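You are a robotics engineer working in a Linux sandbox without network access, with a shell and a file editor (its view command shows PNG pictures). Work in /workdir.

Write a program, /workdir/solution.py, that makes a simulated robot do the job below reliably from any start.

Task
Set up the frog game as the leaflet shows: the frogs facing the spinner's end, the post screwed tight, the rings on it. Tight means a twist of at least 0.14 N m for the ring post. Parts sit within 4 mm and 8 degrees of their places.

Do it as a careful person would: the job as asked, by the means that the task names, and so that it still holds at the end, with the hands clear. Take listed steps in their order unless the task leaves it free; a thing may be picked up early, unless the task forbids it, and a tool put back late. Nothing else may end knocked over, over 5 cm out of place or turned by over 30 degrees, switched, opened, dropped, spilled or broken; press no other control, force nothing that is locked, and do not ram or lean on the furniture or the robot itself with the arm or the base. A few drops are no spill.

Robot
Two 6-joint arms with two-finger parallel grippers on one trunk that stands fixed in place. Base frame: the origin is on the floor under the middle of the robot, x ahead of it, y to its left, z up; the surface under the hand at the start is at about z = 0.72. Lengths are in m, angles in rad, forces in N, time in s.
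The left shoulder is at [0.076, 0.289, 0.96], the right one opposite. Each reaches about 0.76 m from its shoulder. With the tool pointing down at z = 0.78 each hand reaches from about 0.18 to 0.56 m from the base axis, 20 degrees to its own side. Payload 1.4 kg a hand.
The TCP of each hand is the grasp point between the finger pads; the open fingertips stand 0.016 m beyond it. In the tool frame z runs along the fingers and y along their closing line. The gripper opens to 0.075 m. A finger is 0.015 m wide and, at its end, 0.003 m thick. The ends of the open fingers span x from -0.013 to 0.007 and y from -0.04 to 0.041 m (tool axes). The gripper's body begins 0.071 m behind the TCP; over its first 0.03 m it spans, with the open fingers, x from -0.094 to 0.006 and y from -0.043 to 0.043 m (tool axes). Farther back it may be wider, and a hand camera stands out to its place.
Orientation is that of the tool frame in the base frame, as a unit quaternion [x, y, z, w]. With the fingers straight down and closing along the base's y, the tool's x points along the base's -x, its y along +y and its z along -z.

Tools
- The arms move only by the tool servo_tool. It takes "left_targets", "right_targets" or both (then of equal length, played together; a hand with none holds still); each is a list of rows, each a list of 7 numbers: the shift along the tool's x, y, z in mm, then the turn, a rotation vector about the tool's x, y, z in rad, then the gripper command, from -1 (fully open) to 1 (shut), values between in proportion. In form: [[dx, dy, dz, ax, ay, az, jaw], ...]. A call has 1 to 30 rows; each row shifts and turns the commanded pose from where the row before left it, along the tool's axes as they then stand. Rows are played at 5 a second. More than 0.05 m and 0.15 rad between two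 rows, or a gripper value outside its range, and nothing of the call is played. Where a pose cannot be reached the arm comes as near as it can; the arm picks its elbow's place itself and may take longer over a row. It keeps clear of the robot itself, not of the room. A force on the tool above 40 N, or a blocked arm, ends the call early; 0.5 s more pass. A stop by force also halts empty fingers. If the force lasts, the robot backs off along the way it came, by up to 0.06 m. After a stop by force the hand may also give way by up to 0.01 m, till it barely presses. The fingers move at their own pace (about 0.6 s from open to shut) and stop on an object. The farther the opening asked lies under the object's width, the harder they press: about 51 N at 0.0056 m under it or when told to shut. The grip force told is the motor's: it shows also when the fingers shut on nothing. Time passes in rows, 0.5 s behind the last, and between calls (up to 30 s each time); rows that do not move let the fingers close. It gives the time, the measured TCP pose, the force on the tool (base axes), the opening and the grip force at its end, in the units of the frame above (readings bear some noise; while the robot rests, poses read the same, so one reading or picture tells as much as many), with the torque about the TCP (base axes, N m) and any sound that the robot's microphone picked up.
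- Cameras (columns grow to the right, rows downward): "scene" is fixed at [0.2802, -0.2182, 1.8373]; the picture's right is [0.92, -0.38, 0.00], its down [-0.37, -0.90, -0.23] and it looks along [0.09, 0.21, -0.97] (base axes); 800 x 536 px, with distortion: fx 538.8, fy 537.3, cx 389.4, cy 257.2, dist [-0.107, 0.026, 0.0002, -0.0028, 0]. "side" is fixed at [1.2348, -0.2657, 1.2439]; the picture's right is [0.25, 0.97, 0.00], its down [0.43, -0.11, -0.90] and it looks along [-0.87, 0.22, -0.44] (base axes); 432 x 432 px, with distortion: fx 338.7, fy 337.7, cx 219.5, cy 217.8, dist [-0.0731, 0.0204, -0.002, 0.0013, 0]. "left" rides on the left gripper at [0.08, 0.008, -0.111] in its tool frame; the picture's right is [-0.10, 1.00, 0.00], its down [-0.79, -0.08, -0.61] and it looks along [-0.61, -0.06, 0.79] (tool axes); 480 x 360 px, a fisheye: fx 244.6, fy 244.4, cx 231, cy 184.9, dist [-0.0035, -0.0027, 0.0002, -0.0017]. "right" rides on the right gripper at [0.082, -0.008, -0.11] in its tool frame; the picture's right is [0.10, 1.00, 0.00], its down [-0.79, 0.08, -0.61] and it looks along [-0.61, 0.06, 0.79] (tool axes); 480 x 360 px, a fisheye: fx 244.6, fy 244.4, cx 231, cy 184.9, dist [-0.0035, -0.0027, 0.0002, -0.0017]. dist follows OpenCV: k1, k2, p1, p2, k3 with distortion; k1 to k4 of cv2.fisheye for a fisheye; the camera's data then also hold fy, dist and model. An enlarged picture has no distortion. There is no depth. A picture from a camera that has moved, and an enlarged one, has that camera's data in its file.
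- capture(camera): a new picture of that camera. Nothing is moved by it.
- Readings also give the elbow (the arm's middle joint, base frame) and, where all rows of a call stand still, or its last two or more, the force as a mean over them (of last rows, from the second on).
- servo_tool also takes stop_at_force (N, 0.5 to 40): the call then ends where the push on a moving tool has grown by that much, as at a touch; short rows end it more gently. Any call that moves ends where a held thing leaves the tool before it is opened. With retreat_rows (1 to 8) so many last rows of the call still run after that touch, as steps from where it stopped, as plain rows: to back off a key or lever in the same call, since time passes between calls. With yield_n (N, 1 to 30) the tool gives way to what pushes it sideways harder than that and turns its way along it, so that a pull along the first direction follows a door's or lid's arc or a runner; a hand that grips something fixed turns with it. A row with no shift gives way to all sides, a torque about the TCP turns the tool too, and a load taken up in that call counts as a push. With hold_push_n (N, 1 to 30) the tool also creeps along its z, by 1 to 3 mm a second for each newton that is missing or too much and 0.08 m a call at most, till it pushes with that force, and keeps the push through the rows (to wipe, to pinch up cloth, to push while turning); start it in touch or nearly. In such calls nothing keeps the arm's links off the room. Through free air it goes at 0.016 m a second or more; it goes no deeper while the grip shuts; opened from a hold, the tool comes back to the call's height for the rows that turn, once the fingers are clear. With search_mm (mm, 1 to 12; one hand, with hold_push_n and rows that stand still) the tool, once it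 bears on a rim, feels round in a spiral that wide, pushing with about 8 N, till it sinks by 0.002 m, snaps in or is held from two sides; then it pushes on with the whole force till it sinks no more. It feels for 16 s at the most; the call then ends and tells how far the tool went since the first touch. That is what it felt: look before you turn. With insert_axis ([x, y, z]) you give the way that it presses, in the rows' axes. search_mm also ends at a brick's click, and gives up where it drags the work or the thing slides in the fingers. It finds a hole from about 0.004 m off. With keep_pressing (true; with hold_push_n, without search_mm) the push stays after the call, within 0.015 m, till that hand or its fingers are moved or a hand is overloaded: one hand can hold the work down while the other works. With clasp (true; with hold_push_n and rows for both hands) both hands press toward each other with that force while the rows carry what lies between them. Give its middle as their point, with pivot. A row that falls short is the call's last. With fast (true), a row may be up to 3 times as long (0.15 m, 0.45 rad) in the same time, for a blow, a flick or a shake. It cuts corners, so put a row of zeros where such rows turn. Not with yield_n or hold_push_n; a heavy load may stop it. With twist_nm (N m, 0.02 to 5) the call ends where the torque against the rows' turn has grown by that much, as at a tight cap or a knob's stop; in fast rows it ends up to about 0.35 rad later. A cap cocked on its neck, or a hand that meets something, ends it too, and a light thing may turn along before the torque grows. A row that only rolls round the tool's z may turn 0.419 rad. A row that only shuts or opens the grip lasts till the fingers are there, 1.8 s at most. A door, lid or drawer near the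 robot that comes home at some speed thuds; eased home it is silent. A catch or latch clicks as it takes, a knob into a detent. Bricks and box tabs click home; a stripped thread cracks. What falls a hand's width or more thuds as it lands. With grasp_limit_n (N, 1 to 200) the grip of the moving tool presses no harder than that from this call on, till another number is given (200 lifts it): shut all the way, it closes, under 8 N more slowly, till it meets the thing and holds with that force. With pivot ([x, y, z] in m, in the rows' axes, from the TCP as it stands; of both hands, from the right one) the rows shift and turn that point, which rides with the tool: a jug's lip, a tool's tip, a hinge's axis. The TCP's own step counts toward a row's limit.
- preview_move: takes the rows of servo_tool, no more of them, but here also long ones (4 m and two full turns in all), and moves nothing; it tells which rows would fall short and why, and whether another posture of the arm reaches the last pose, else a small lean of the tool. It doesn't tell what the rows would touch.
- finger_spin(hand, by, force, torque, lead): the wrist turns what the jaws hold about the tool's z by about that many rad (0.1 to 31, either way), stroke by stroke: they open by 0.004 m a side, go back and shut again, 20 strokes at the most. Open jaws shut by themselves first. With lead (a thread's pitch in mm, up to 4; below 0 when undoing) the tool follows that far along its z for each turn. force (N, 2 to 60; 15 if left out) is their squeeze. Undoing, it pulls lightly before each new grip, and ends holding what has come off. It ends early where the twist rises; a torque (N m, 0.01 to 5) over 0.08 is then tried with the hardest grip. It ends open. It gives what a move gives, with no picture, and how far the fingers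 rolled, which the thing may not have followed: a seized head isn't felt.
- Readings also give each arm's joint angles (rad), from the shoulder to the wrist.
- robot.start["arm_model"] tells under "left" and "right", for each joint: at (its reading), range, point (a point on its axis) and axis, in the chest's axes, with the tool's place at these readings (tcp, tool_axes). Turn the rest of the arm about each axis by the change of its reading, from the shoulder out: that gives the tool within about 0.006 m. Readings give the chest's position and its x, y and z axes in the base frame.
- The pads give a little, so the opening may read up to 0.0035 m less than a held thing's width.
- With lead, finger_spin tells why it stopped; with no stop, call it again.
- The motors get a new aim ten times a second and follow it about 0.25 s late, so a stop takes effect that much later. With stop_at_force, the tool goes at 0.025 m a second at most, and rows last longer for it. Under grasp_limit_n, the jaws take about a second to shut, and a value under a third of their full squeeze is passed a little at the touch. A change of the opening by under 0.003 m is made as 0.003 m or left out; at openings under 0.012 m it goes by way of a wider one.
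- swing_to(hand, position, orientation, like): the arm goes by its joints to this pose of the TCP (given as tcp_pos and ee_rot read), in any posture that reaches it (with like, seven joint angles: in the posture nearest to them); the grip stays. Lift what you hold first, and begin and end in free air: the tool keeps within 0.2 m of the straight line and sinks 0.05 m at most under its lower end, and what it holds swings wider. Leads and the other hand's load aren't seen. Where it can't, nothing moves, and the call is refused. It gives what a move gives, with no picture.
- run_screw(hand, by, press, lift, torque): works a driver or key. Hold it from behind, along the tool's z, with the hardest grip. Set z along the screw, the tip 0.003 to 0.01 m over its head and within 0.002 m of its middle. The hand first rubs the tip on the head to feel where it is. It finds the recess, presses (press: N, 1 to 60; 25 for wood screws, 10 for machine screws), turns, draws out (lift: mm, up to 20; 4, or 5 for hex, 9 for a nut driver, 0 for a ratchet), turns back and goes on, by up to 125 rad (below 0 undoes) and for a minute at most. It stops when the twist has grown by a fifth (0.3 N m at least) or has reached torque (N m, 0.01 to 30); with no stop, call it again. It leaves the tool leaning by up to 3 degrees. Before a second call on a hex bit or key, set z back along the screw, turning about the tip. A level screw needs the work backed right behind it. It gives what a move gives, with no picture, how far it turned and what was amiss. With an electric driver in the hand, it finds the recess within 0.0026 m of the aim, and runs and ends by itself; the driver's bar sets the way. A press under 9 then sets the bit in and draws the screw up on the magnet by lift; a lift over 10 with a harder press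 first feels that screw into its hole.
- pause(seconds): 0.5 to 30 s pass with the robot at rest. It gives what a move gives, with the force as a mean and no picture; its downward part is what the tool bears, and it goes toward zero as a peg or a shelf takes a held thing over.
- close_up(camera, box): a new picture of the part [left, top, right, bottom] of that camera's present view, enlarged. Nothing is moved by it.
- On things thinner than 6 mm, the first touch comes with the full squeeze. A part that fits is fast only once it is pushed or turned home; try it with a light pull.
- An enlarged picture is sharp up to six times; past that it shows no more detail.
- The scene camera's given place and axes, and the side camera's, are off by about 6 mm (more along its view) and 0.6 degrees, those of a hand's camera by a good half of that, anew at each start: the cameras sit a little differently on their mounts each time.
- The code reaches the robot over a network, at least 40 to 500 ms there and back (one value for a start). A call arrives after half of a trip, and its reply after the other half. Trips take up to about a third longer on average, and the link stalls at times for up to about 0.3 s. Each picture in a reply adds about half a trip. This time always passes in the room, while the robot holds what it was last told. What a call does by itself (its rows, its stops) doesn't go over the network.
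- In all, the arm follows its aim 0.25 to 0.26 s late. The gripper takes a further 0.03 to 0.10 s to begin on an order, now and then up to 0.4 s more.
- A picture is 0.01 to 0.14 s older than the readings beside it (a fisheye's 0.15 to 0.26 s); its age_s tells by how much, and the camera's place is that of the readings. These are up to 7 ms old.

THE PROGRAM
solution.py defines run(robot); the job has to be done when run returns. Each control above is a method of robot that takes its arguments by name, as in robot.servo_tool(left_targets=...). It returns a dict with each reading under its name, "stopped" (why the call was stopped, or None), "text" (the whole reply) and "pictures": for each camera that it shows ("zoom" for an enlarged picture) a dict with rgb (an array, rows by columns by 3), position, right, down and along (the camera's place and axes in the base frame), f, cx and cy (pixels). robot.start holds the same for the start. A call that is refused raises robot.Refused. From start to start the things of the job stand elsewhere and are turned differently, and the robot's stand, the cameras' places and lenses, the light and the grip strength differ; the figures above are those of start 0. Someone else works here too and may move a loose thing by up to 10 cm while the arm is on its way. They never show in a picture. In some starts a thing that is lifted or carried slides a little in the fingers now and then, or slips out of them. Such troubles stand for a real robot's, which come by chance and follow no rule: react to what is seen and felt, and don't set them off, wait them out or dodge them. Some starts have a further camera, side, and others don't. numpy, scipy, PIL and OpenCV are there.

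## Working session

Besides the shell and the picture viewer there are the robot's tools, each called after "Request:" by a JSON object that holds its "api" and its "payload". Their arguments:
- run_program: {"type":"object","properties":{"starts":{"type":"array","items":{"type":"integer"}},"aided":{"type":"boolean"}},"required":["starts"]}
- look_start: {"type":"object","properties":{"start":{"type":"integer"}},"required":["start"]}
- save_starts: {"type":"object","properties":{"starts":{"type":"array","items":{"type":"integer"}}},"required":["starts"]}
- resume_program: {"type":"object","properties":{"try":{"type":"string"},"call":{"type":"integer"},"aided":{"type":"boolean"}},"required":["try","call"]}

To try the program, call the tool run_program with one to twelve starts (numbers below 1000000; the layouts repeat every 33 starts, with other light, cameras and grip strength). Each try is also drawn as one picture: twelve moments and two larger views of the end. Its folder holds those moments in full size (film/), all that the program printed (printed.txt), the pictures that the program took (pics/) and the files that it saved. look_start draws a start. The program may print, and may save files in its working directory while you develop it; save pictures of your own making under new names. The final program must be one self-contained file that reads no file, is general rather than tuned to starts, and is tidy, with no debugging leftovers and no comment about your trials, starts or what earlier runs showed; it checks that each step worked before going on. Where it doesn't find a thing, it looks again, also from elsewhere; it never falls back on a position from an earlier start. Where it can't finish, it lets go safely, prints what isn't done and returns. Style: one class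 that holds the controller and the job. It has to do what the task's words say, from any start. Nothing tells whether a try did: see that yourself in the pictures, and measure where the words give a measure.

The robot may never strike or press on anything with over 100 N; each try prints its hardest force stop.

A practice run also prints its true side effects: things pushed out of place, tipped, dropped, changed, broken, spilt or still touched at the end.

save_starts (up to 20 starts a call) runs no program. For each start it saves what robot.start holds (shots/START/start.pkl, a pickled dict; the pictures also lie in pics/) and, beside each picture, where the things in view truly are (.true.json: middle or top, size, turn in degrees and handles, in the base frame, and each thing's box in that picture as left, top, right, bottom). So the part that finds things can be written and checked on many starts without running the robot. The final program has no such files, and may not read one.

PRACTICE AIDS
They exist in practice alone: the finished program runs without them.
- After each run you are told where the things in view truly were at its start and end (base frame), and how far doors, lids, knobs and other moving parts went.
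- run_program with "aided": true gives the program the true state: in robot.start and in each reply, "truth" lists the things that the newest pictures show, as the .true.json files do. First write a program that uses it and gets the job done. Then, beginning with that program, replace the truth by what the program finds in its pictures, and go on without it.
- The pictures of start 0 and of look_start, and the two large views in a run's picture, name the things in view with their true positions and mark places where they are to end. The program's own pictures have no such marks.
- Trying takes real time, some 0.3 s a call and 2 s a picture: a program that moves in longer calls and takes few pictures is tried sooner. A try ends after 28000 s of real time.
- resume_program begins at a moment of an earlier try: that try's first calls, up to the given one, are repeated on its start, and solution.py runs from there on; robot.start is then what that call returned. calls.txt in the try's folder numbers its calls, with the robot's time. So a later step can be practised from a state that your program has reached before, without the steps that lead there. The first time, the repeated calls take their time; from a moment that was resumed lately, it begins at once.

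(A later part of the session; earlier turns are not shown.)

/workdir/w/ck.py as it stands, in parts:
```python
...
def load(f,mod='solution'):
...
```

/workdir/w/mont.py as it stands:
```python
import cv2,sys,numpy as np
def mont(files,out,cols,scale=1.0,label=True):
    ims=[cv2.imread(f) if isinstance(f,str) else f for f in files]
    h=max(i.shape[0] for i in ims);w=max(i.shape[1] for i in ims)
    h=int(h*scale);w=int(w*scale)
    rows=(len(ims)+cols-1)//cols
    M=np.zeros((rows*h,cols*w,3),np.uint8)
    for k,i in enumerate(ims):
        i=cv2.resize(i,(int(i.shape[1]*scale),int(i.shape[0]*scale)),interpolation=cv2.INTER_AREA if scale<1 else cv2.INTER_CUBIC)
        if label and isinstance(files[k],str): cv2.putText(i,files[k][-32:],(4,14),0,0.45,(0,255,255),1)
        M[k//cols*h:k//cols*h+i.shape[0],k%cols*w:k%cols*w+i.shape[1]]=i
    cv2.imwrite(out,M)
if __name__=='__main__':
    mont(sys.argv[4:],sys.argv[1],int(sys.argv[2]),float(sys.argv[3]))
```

View /workdir/runs/037_start0/film.png

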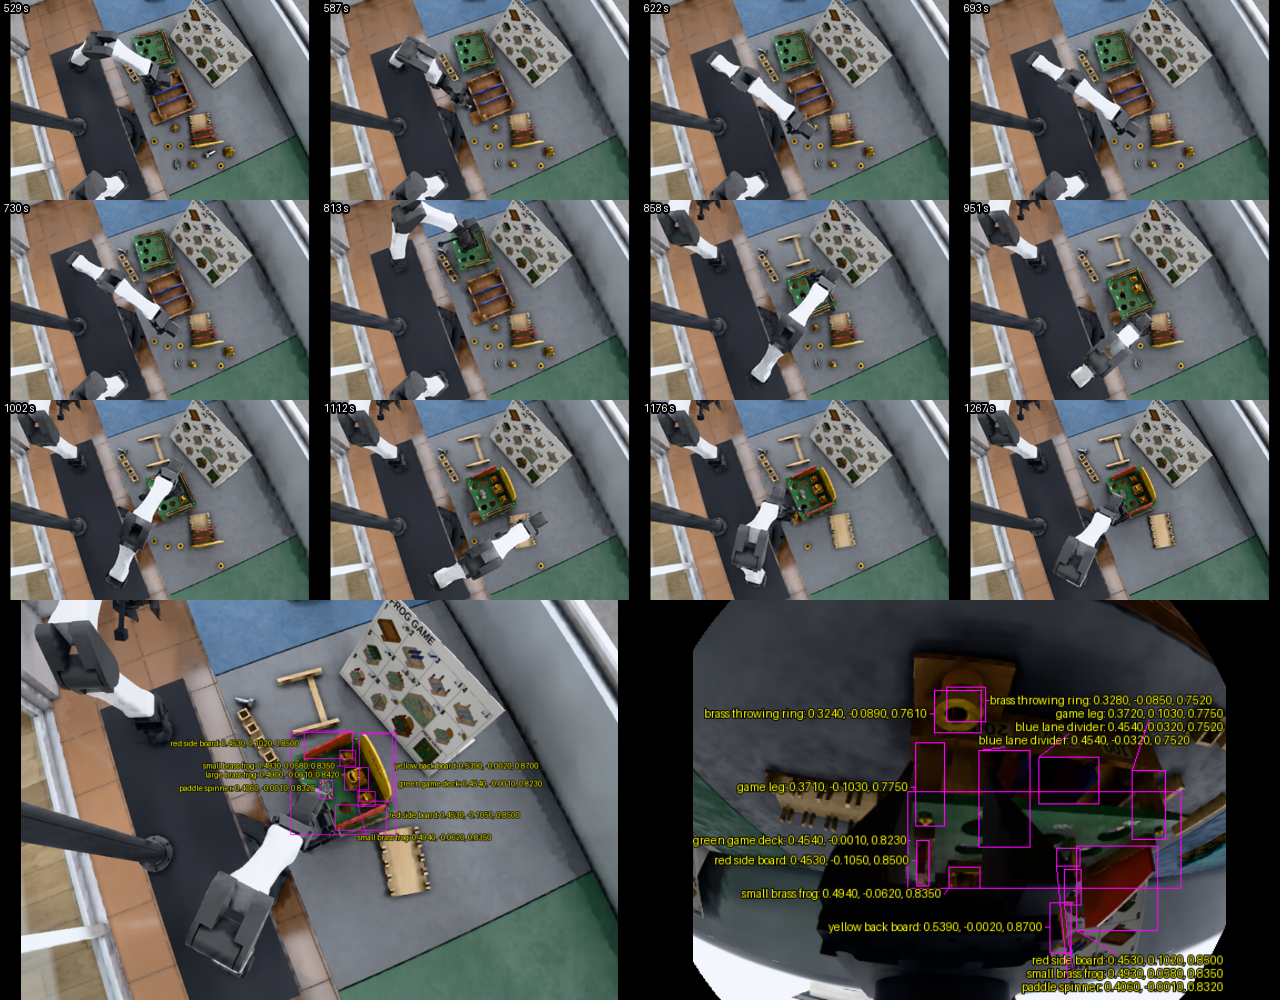

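```bash
cd /workdir && ls runs/037_start0 runs/037_start0/film | head -100; python3 w/mont.py /tmp/m.png 3 0.6 runs/037_start0/v0{523,556,594,609,624,649,669}.jpg
```

```text
runs/037_start0:
calls.txt
ck_0444_9_872.60.pkl
ck_0471_10_915.40.pkl
ck_0503_11_975.10.pkl
ck_0523_12_1008.60.pkl
ck_0556_13_1064.80.pkl
ck_0575_14_1099.20.pkl
ck_0594_15_1131.20.pkl
ck_0609_16_1156.60.pkl
ck_0624_17_1186.20.pkl
ck_0649_18_1231.50.pkl
ck_0669_19_1266.90.pkl
film
film.png
log.pkl
pics
printed.txt
solution.py
trace.txt
v0426.jpg
v0426.pkl
v0433.jpg
v0433.pkl
v0444.jpg
v0444.pkl
v0446.jpg
v0446.pkl
v0455.jpg
v0455.pkl
v0457.jpg
v0457.pkl
v0471.jpg
v0471.pkl
v0473.jpg
v0473.pkl
v0479.jpg
v0479.pkl
v0485.jpg
v0485.pkl
v0492.jpg
v0492.pkl
v0503.jpg
v0503.pkl
v0505.jpg
v0505.pkl
v0515.jpg
v0515.pkl
v0523.jpg
v0523.pkl
v0525.jpg
v0525.pkl
v0532.jpg
v0532.pkl
v0543.jpg
v0543.pkl
v0545.jpg
v0545.pkl
v0556.jpg
v0556.pkl
v0558.jpg
v0558.pkl
v0564.jpg
v0564.pkl
v0575.jpg
v0575.pkl
v0577.jpg
v0577.pkl
v0584.jpg
v0584.pkl
v0594.jpg
v0594.pkl
v0596.jpg
v0596.pkl
v0602.jpg
v0602.pkl
v0609.jpg
v0609.pkl
v0611.jpg
v0611.pkl
v0617.jpg
v0617.pkl
v0624.jpg
v0624.pkl
v0627.jpg
v0627.pkl
v0638.jpg
v0638.pkl
v0649.jpg
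v0649.pkl
v0651.jpg
v0651.pkl
v0661.jpg
v0661.pkl
v0669.jpg
v0669.pkl

runs/037_start0/film:
00_529s.png
01_587s.png
```

View /tmp/m.png

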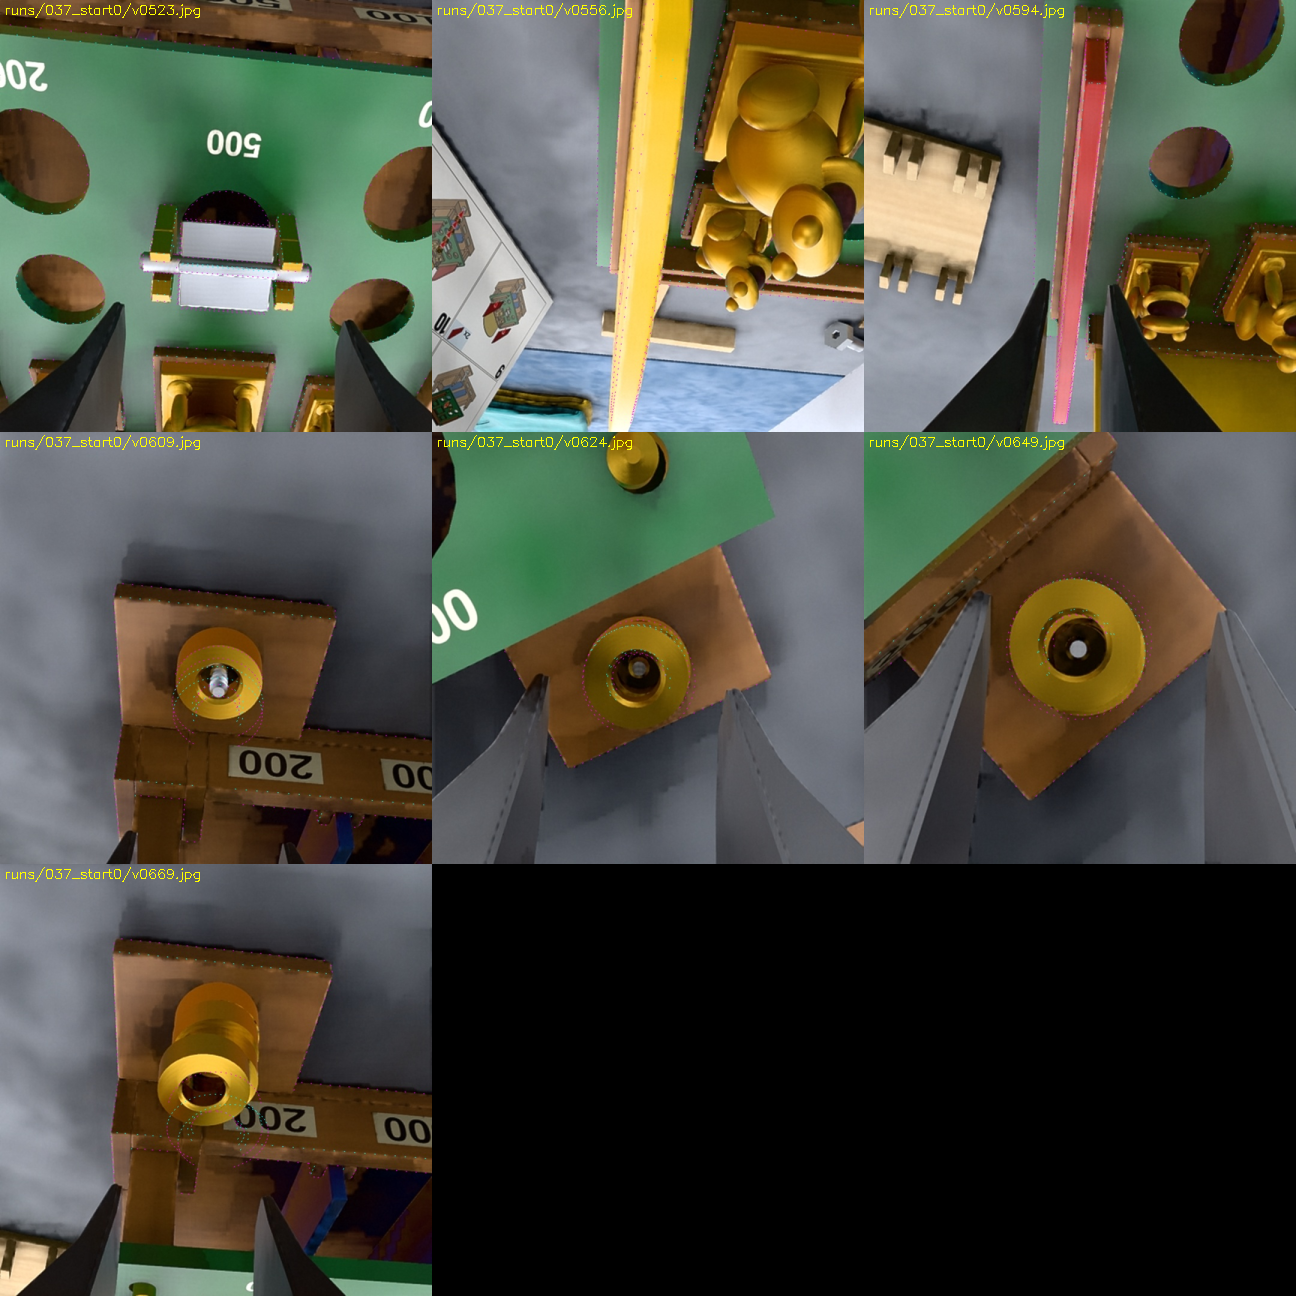

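```bash
cd /workdir && ls runs/037_start0/film; python3 -c "
import cv2
im=cv2.imread('runs/037_start0/film/11_1267s.png');print(im.shape)
im2=cv2.imread('start0/pics/000_scene.png')
a=cv2.resize(im[80:380,230:620],None,fx=2,fy=2,interpolation=cv2.INTER_CUBIC)
b=cv2.resize(im2[80:380,230:620],None,fx=2,fy=2,interpolation=cv2.INTER_CUBIC)
import numpy as np
cv2.imwrite('/tmp/n.png',np.hstack([a,b]))"
```

```text
00_529s.png
01_587s.png
02_622s.png
03_693s.png
04_730s.png
05_813s.png
06_858s.png
07_951s.png
08_1002s.png
09_1112s.png
10_1176s.png
11_1267s.png
(400, 640, 3)
```

View /tmp/n.png

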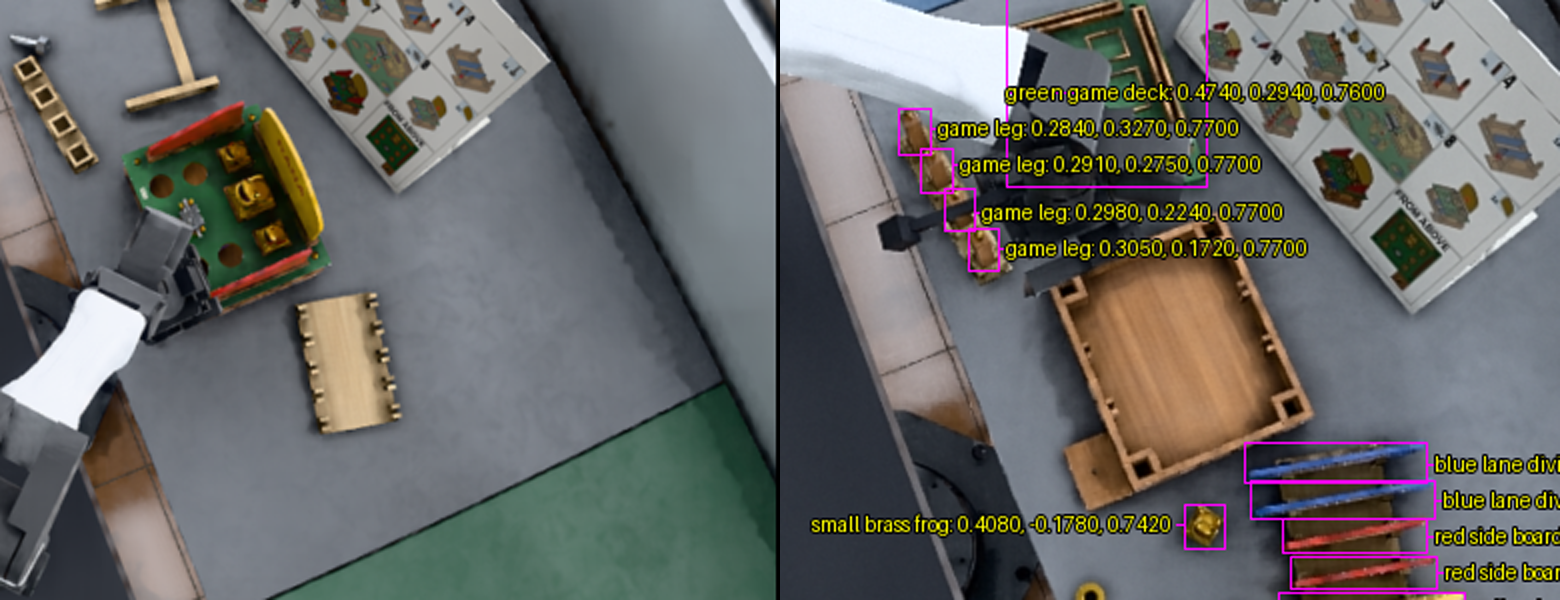

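```bash
cd /workdir && cat runs/036_start0/trace.txt | cut -c1-200; ls runs/036_start0 runs/036_start0/film; sed -n '280,330p' runs/037_start0/calls.txt | cut -c1-150
```

```text
resumed /workdir/runs/025_start0/ck_0284_6_531.80.pkl
[284 532s] plan post hand=right cost=11.47 rest=True tilt=15.03
[287 544s] locate post sup=0.85 n=184 sh=0.91 off=[ 2.94 -1.31  0.48 -0.03 -0.15  0.03]
[289 548s] at grip miss=[ 0.26 -0.14 -0.93  0.08 -0.05 -0.  ]
[290 549s] shut width=10.4 miss=[ 1.21 -0.49 -0.29  0.03  0.26  0.07]
[293 557s] held post sup=0.85 n=153 sh=0.77 off=[ 1.01  0.42  0.34 -0.09 -0.26  0.08] slid=False
[297 564s] plan post hand=left cost=6.26 rest=True tilt=47.5
[300 578s] locate post sup=0.88 n=200 sh=1.00 off=[ 0.06 -2.33 -3.73 -0.4  -0.29 -0.04]
[306 586s] at grip miss=[-1.89  0.16  0.24  0.06 -0.14 -0.09]
[307 587s] shut width=10.4 miss=[-1.95  0.74  0.51 -0.1  -0.15  0.07]
[311 598s] held post sup=0.90 n=66 sh=0.40 off=[ 0.33 -0.19  0.67 -0.32 -0.52  0.03] slid=False
[315 604s] plan post hand=left cost=1.34 rest=False tilt=0.0
[317 612s] locate post sup=0.93 n=221 sh=1.00 off=[ 1.28  1.55 -0.66  0.36 -0.24 -0.47]
[319 615s] at grip miss=[-0.   -0.74 -0.41  0.13 -0.27  0.04]
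[320 616s] shut width=10.4 miss=[-0.25 -1.43  0.55  0.3  -0.04 -0.19]
[323 622s] held post sup=0.74 n=179 sh=0.81 off=[-0.46  0.29 -0.04  0.1  -0.21 -0.19] slid=False
[323 622s] locate tray sup=0.85 n=203 sh=0.24 off=[ 1.52 -0.42 -0.4   0.23  0.02  0.3 ]
[327 628s] over     off=[-0.25  0.22 15.23 -0.13  0.12  0.1 ]
[328 630s] landed   off=[ 2.2   0.75 10.69  0.18 -0.49  0.04]
[329 636s] jiggled  off=[ 1.66  0.93 10.72  0.51 -0.35  0.12]
[330 637s] home     off=[ 2.09  0.83 10.17  0.45 -0.46  0.21]
[334 642s] held post sup=0.71 n=179 sh=0.81 off=[-0.64  0.28  0.17  0.14 -0.07 -0.08] slid=False
[334 642s] locate tray sup=0.88 n=219 sh=0.26 off=[-0.16 -0.17 -0.06  0.12 -0.12 -0.08]
[336 645s] over     off=[ 0.68  0.43 15.91 -0.1  -0.15  0.07]
[337 647s] landed   off=[-0.61 -0.43  2.24 -0.03 -0.03  0.06]
[338 648s] home     off=[-0.22 -0.98  2.14 -0.09  0.06  0.  ]
[339 651s] stroke total=1.1 M=0.08 first=-0.5 last=1.1
[343 661s] stroke total=2.7 M=0.09 first=-0.5 last=1.1
[347 670s] stroke total=4.3 M=0.11 first=-0.5 last=1.1
[351 679s] stroke total=5.9 M=0.11 first=-0.5 last=1.1
[355 689s] stroke total=7.5 M=0.08 first=-0.5 last=1.1
[359 698s] stroke total=9.1 M=0.07 first=-0.5 last=1.1
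[363 707s] stroke total=10.7 M=0.06 first=-0.5 last=1.1
[367 716s] stroke total=12.3 M=0.08 first=-0.5 last=1.1
[371 725s] stroke total=13.9 M=0.1 first=-0.5 last=1.1
[375 735s] stroke total=15.5 M=0.08 first=-0.5 last=1.1
[379 744s] stroke total=17.1 M=0.06 first=-0.5 last=1.1
[383 753s] stroke total=18.7 M=0.14 first=-0.5 last=1.1
[387 762s] stroke total=20.3 M=0.24 first=-0.5 last=1.1
[390 765s] turn sup=0.82 n=221 sh=1.00 yaw=36.61
[394 781s] locate post sup=0.95 n=98 sh=1.00 off=[-0.39 -1.56 -1.78 -0.33  0.25  0.27]
[397 786s] at grip miss=[-0.49 -0.    0.1   0.11  0.05 -0.05]
[398 787s] shut width=22.7 miss=[-0.04  0.07  0.33  0.06  0.13 -0.01]
[399 788s] tighten angle=0.04 M=0.26 w=22.7
[400 789s] tighten angle=0.08 M=0.22 w=22.7
[401 790s] tighten angle=0.12 M=0.26 w=22.7
[402 790s] tighten angle=0.16 M=0.46 w=22.7
== checkpoint 7 call 404 cpu 13
[404 794s] plan deck hand=left cost=1.32 rest=False tilt=18.0
[407 805s] locate deck sup=0.84 n=1057 sh=0.78 off=[-3.6  -0.57 -0.42 -0.1   0.56 -0.01]
[410 810s] at grip miss=[ 0.36  0.46 -0.05 -0.04  0.19  0.03]
[411 812s] shut width=45.0 miss=[ 0.73  0.68  0.04 -0.1   0.17  0.01]
[414 817s] held deck sup=0.82 n=885 sh=0.66 off=[-0.01 -0.12  0.68  0.13  0.01  0.22] slid=False
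[414 817s] locate tray sup=0.79 n=331 sh=0.35 off=[-3.11  3.79 -0.34  0.07  0.03  0.17]
[416 820s] held deck sup=0.81 n=884 sh=0.66 off=[ 0.04 -0.13  0.75  0.16  0.    0.2 ] slid=False
[416 820s] locate tray sup=0.80 n=370 sh=0.39 off=[-0.03 -0.53 -0.26  0.04  0.03 -0.16]
[419 824s] over     off=[ 0.46 -0.54 19.13  0.14  0.04 -0.21]
[420 826s] landed   off=[-0.69 -1.    1.01 -0.42 -0.09  0.16]
[421 828s] home     off=[-1.16 -0.82 -0.8  -0.2   0.09  0.04]
== checkpoint 8 call 423 cpu 17
runs/036_start0:
calls.txt
ck_0404_7_793.90.pkl
ck_0423_8_830.80.pkl
film
film.png
log.pkl
pics
printed.txt
solution.py
trace.txt
v0287.jpg
v0287.pkl
v0293.jpg
v0293.pkl
v0300.jpg
v0300.pkl
v0311.jpg
v0311.pkl
v0317.jpg
v0317.pkl
v0323.jpg
v0323.pkl
v0334.jpg
v0334.pkl
v0390.jpg
v0390.pkl
v0394.jpg
v0394.pkl
v0407.jpg
v0407.pkl
v0414.jpg
v0414.pkl
v0416.jpg
v0416.pkl

runs/036_start0/film:
00_529s.png
01_557s.png
02_587s.png
03_587s.png
04_623s.png
05_656s.png
06_693s.png
07_730s.png
08_773s.png
09_773s.png
10_814s.png
11_831s.png
280 525.2 s servo_tool
281 527.1 s servo_tool
282 528.8 s servo_tool
283 529.9 s servo_tool
284 530.6 s servo_tool
285 540.2 s servo_tool
286 544.2 s servo_tool
287 544.4 s close_up
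288 545.9 s servo_tool
289 547.7 s servo_tool
290 548.8 s servo_tool
291 550.9 s servo_tool
292 557.0 s servo_tool
293 557.2 s close_up
294 559.0 s servo_tool
295 560.5 s servo_tool
296 561.8 s servo_tool
297 563.5 s servo_tool
298 572.4 s servo_tool
299 578.2 s servo_tool
300 578.4 s close_up
301 580.0 s servo_tool
302 581.8 s servo_tool
303 582.9 s servo_tool
304 584.0 s servo_tool
305 585.1 s servo_tool
306 586.2 s servo_tool
307 587.3 s servo_tool
308 589.2 s servo_tool
309 596.4 s servo_tool
310 598.1 s servo_tool
311 598.4 s close_up
312 600.1 s servo_tool
313 601.6 s servo_tool
314 602.7 s servo_tool
315 604.4 s servo_tool
316 611.6 s servo_tool
317 611.8 s close_up
318 613.1 s servo_tool
319 614.9 s servo_tool
320 616.0 s servo_tool
321 617.8 s servo_tool
322 622.3 s servo_tool
323 622.5 s close_up
324 624.5 s servo_tool
325 625.6 s servo_tool
326 626.8 s servo_tool
327 627.9 s servo_tool
328 629.8 s servo_tool
329 635.8 s servo_tool
330 637.2 s servo_tool
```

View /workdir/runs/036_start0/film.png

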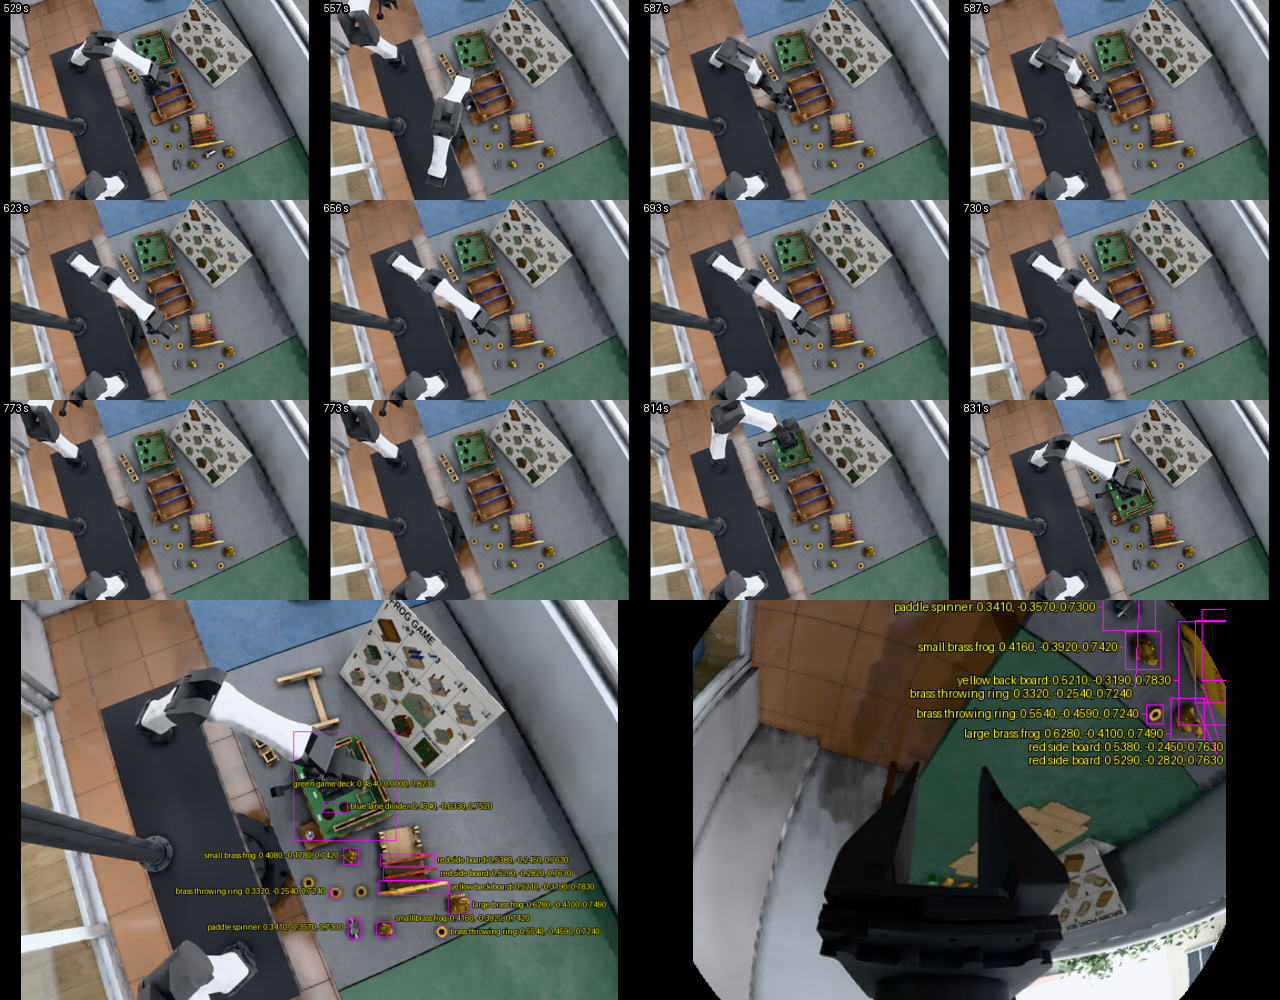

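```bash
cd /workdir && cat w/plan.py w/top.py; cat src/d_arm.py; python3 -c "
import json
d=json.load(open('shots/0/pics/000_scene.true.json')) if False else None
import glob
print(glob.glob('shots/0/**',recursive=True)[:20])
"
```

```text
import sys,time;sys.path[:0]=['dev','w']
from fit import *
class R:pass
r=R();r.start=pickle.load(open('shots/0/start.pkl','rb'));g=FrogGame(r)
g.note=lambda *a,**k:None
W=pickle.load(open('w/worlds.pkl','rb'))
def world(s):
    g.things=[];[g.add(n,T) for n,T in W[s]]
    g.tray=g.things[0];g.deck=g.things[1];g.tray.T=shift(z=0.722-g.tray.T[2,3])@g.tray.T
    g.mark_mat()
def job(s,only=None,first=0):
    out=[];t0=time.time()
    for i,row in enumerate(STEPS):
        step=g.make_step(*row);txt=''
        loose=[t for t in g.things if t.kind is step.kind and not t.placed]
        if not loose:continue
        plan=Record(thing=loose[0])
        if only is None or i in only:
          for k in range(4):
            plan=min((g.plan(t,step) for t in loose),key=lambda p:p.cost)
            if not np.isfinite(plan.cost):
                maps=g.maps([plan.thing])
                txt+='['+''.join(a.hand[0] for a in g.arms if np.isfinite(g.rate_places(a,step.kind,[plan.thing.T],HOVER,maps)).any())+''.join(a.hand[0].upper() for a,p in zip(g.arms,g.rate_step(step,maps)) if np.isfinite(p).any())+']';break
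            txt+=f"{plan.arm.hand[0]}{plan.cost:.0f}/{np.degrees(np.arccos(-(plan.thing.T@step.kind.grips[plan.grip])[2,2])):.0f}"
            if plan.rest is None:break
            plan.thing.T=plan.rest;txt+='>'
          out.append(row[0][:2]+':'+txt)
        plan.thing.T=step.base.T@step.place;plan.thing.placed=True
    print(s,f'{time.time()-t0:.0f}s',' '.join(out),flush=True)
if __name__=='__main__':
    only=eval(sys.argv[1]) if len(sys.argv)>1 else None
    for s in (eval(sys.argv[2]) if len(sys.argv)>2 else range(12)):world(s);job(s,only)
from plan import *
def top(path=None):
    im=np.full((450,1000,3),230,np.uint8)
    def px(p):return (int((0.55-p[1])*900),int((0.72-p[0])*900))
    cv2.fillConvexPoly(im,cv2.convexHull(np.array([px((np.array(ij)+.5)*CELL+MAP_LOW) for ij in np.argwhere(g.mat)[::7]],np.int32)),(255,255,255))
    for t in g.things:
        c={'wood':(60,120,180),'pale':(150,200,220),'green':(0,140,0),'blue':(255,0,0),'red':(0,0,255),'yellow':(0,200,255),'brass':(0,130,160),'steel':(90,90,90)}[t.kind.stuff]
        for h in t.kind.model.hulls:cv2.polylines(im,[cv2.convexHull(np.array([px(p) for p in apply(t.T,h)],np.int32))],True,c,1)
    return im
if __name__=='__main__':
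    ims=[]
    for s in eval(sys.argv[1]):
        world(s);im=top();cv2.putText(im,str(s),(10,30),0,1,(0,0,0));ims.append(im[:,50:])
    if len(ims)%2:ims.append(ims[0]*0)
    cv2.imwrite('/tmp/m.png',np.vstack([np.hstack(ims[i:i+2]) for i in range(0,len(ims),2)]))
# ---------------------------------------------------------------- arms

HANDS = ('left', 'right')
SIDE = {'left': 1.0, 'right': -1.0}
DOWN = np.diag([-1.0, 1.0, -1.0])
SHOULDER_OUT, UPPER_ARM, FOREARM, WRIST_DROP = 0.02, 0.264, np.array([0.245, 0.06]), 0.074
WRIST_TO_TCP = np.array([0.044, 0.0, 0.1663])
JOINT_LOW = np.array([-2.58, -1.535, 0.035, -1.535, -1.535, -2.059])
JOINT_HIGH = np.array([2.58, 2.059, 3.054, 1.535, 1.535, 2.059])
PLAY = np.array([4.8, 7.0, 4.5, 3.2, 3.5, 3.0]) * 1e-3     # how far a joint trails its command
BACKLASH = np.array([1.8, 0, 0, 0, 0, 0]) * 1e-3           # the part of that which its reading does not show
STIFFNESS = np.array([80.0, 80.0, 80.0, 10.0, 10.0, 10.0])  # N m per rad
SIGHTING = np.repeat((1.0 * MM, 0.25 * DEG), 3)             # how well a look at the tray tells the tool's pose
OPEN = 75 * MM


def arm_base(hand):
    return np.array([0.06, 0.3 * SIDE[hand], 0.96])


def trunk_shape():
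    """The room round the robot's trunk and shoulders that a hand has to keep out of."""
    return shape([box((0, 170), (-460, 460), (0, 868), 'black', edges=False)]
                 + [rod((60, y, 0), (60, y, 1020), 68, 'black') for y in (-300, 300)])


def joints_read(reply, hand):
    """The six joint angles of a reply, counted the same way round for both arms."""
    q, s = reply[hand + '_joint angles'], SIDE[hand]
    return np.array([-s * q[0], q[1], q[3], q[4], s * (q[5] - np.pi / 2), s * q[6]])


def arm_chain(hand, q):
    """The tool's pose for joint angles q, and a point on each joint's axis with that axis."""
    R = turn(Z * q[0])
    across = R[:, 1]
    shoulder = arm_base(hand) + SHOULDER_OUT * R[:, 0]
    elbow = shoulder + R @ turn(Y * q[1]) @ (Z * UPPER_ARM)
    bend = elbow + R @ turn(Y * (q[1] + q[2] - np.pi / 2)) @ [FOREARM[0], 0, FOREARM[1]]
    R = R @ turn(Y * (q[1] + q[2] + q[3] - np.pi))
    wrist = bend - WRIST_DROP * R[:, 2]
    rolled = R @ turn(X * q[4]) @ turn(Z * q[5])
    axes = rolled @ DOWN
    return (pose(wrist + axes @ WRIST_TO_TCP, axes), np.array([arm_base(hand), shoulder, elbow, bend, wrist, wrist]),
            np.array([Z, across, across, across, R[:, 0], rolled[:, 2]]))


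def arm_joints(hand, T, offsets=np.zeros(6)):
    """Joint readings for tool poses (one or a stack), and the room left before a limit: about rad, below 0 if none."""
    wrist = T[..., :3, 3] - T[..., :3, :3] @ WRIST_TO_TCP - arm_base(hand)
    swing = np.arctan2(wrist[..., 1], wrist[..., 0])
    c, s = np.cos(swing)[..., None], np.sin(swing)[..., None]
    R = T[..., :3, :3] @ DOWN
    row0, row1, row2 = c * R[..., 0, :] + s * R[..., 1, :], c * R[..., 1, :] - s * R[..., 0, :], R[..., 2, :]
    pitch = np.arctan2(row0[..., 2], row2[..., 2])
    lean, roll = -np.arcsin(np.clip(row1[..., 2], -1, 1)), np.arctan2(row1[..., 0], row1[..., 1])
    out = np.hypot(wrist[..., 0], wrist[..., 1]) - SHOULDER_OUT + WRIST_DROP * np.sin(pitch)
    up = wrist[..., 2] + WRIST_DROP * np.cos(pitch)
    span, fore = np.hypot(out, up), np.linalg.norm(FOREARM)
    fold = np.arccos(np.clip((span ** 2 - UPPER_ARM ** 2 - fore ** 2) / (2 * UPPER_ARM * fore), -1, 1))
    lift = np.arctan2(out, up) - np.arctan2(fore * np.sin(fold), UPPER_ARM + fore * np.cos(fold))
    elbow = fold + np.arctan2(FOREARM[1], FOREARM[0])
    q = np.stack([swing, lift, elbow, pitch + np.pi - lift - elbow, lean, roll], -1)
    room = np.minimum(np.minimum(q - JOINT_LOW, JOINT_HIGH - q) - np.abs(offsets), 2).min(-1)
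    bent = np.minimum((UPPER_ARM + fore - span) * 12, (fold - offsets[2] - 0.2) * 0.4)
    return q - offsets, np.minimum(room, bent)


def arm_slopes(hand, q, point):
    """How a point that rides on the tool shifts, and how the tool turns, with each joint (base axes)."""
    _, places, axes = arm_chain(hand, q)
    return np.r_[np.cross(axes, point - places).T, axes.T]


def error_slopes(hand, q):
    """How the tool's pose changes, in units of SIGHTING, with the joints' offsets and the base's shift and tilt."""
    point = arm_chain(hand, q)[0][:3, 3]
    tilts = np.r_[np.cross([X, Y], point - arm_base(hand)).T, np.eye(3, 2)]
    return np.c_[arm_slopes(hand, q, point), np.eye(6, 3), tilts] / SIGHTING[:, None]


def pose_read(reply, hand):
    return pose(reply[hand + '_tcp_pos'], Rotation.from_quat(reply[hand + '_ee_rot']).as_matrix())


def row_length(A, B):
    """The way from A to B in longest rows."""
    step = gap(A, B)
    return max(np.linalg.norm(step[:3]) / 0.044, np.linalg.norm(step[3:]) / 0.135)


def paced(total):
    """Where rows end along a way of total length: a soft start, at most 1 a row and a very soft end."""
    for count in itertools.count(2):
        k = np.arange(count)
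        steps = np.minimum(np.minimum(1, 0.6 * (k + 1)), 0.06 * 3.0 ** k[::-1])
        if steps.sum() >= total:
            return np.cumsum(steps) * total / steps.sum()


['shots/0/', 'shots/0/start.pkl', 'shots/0/pics', 'shots/0/pics/000_scene.png', 'shots/0/pics/000_left.json', 'shots/0/pics/000_left.png', 'shots/0/pics/000_side.true.json', 'shots/0/pics/000_scene.json', 'shots/0/pics/000_scene.true.json', 'shots/0/pics/000_right.true.json', 'shots/0/pics/000_right.png', 'shots/0/pics/000_left.true.json', 'shots/0/pics/000_side.json', 'shots/0/pics/000_right.json', 'shots/0/pics/000_side.png']
```

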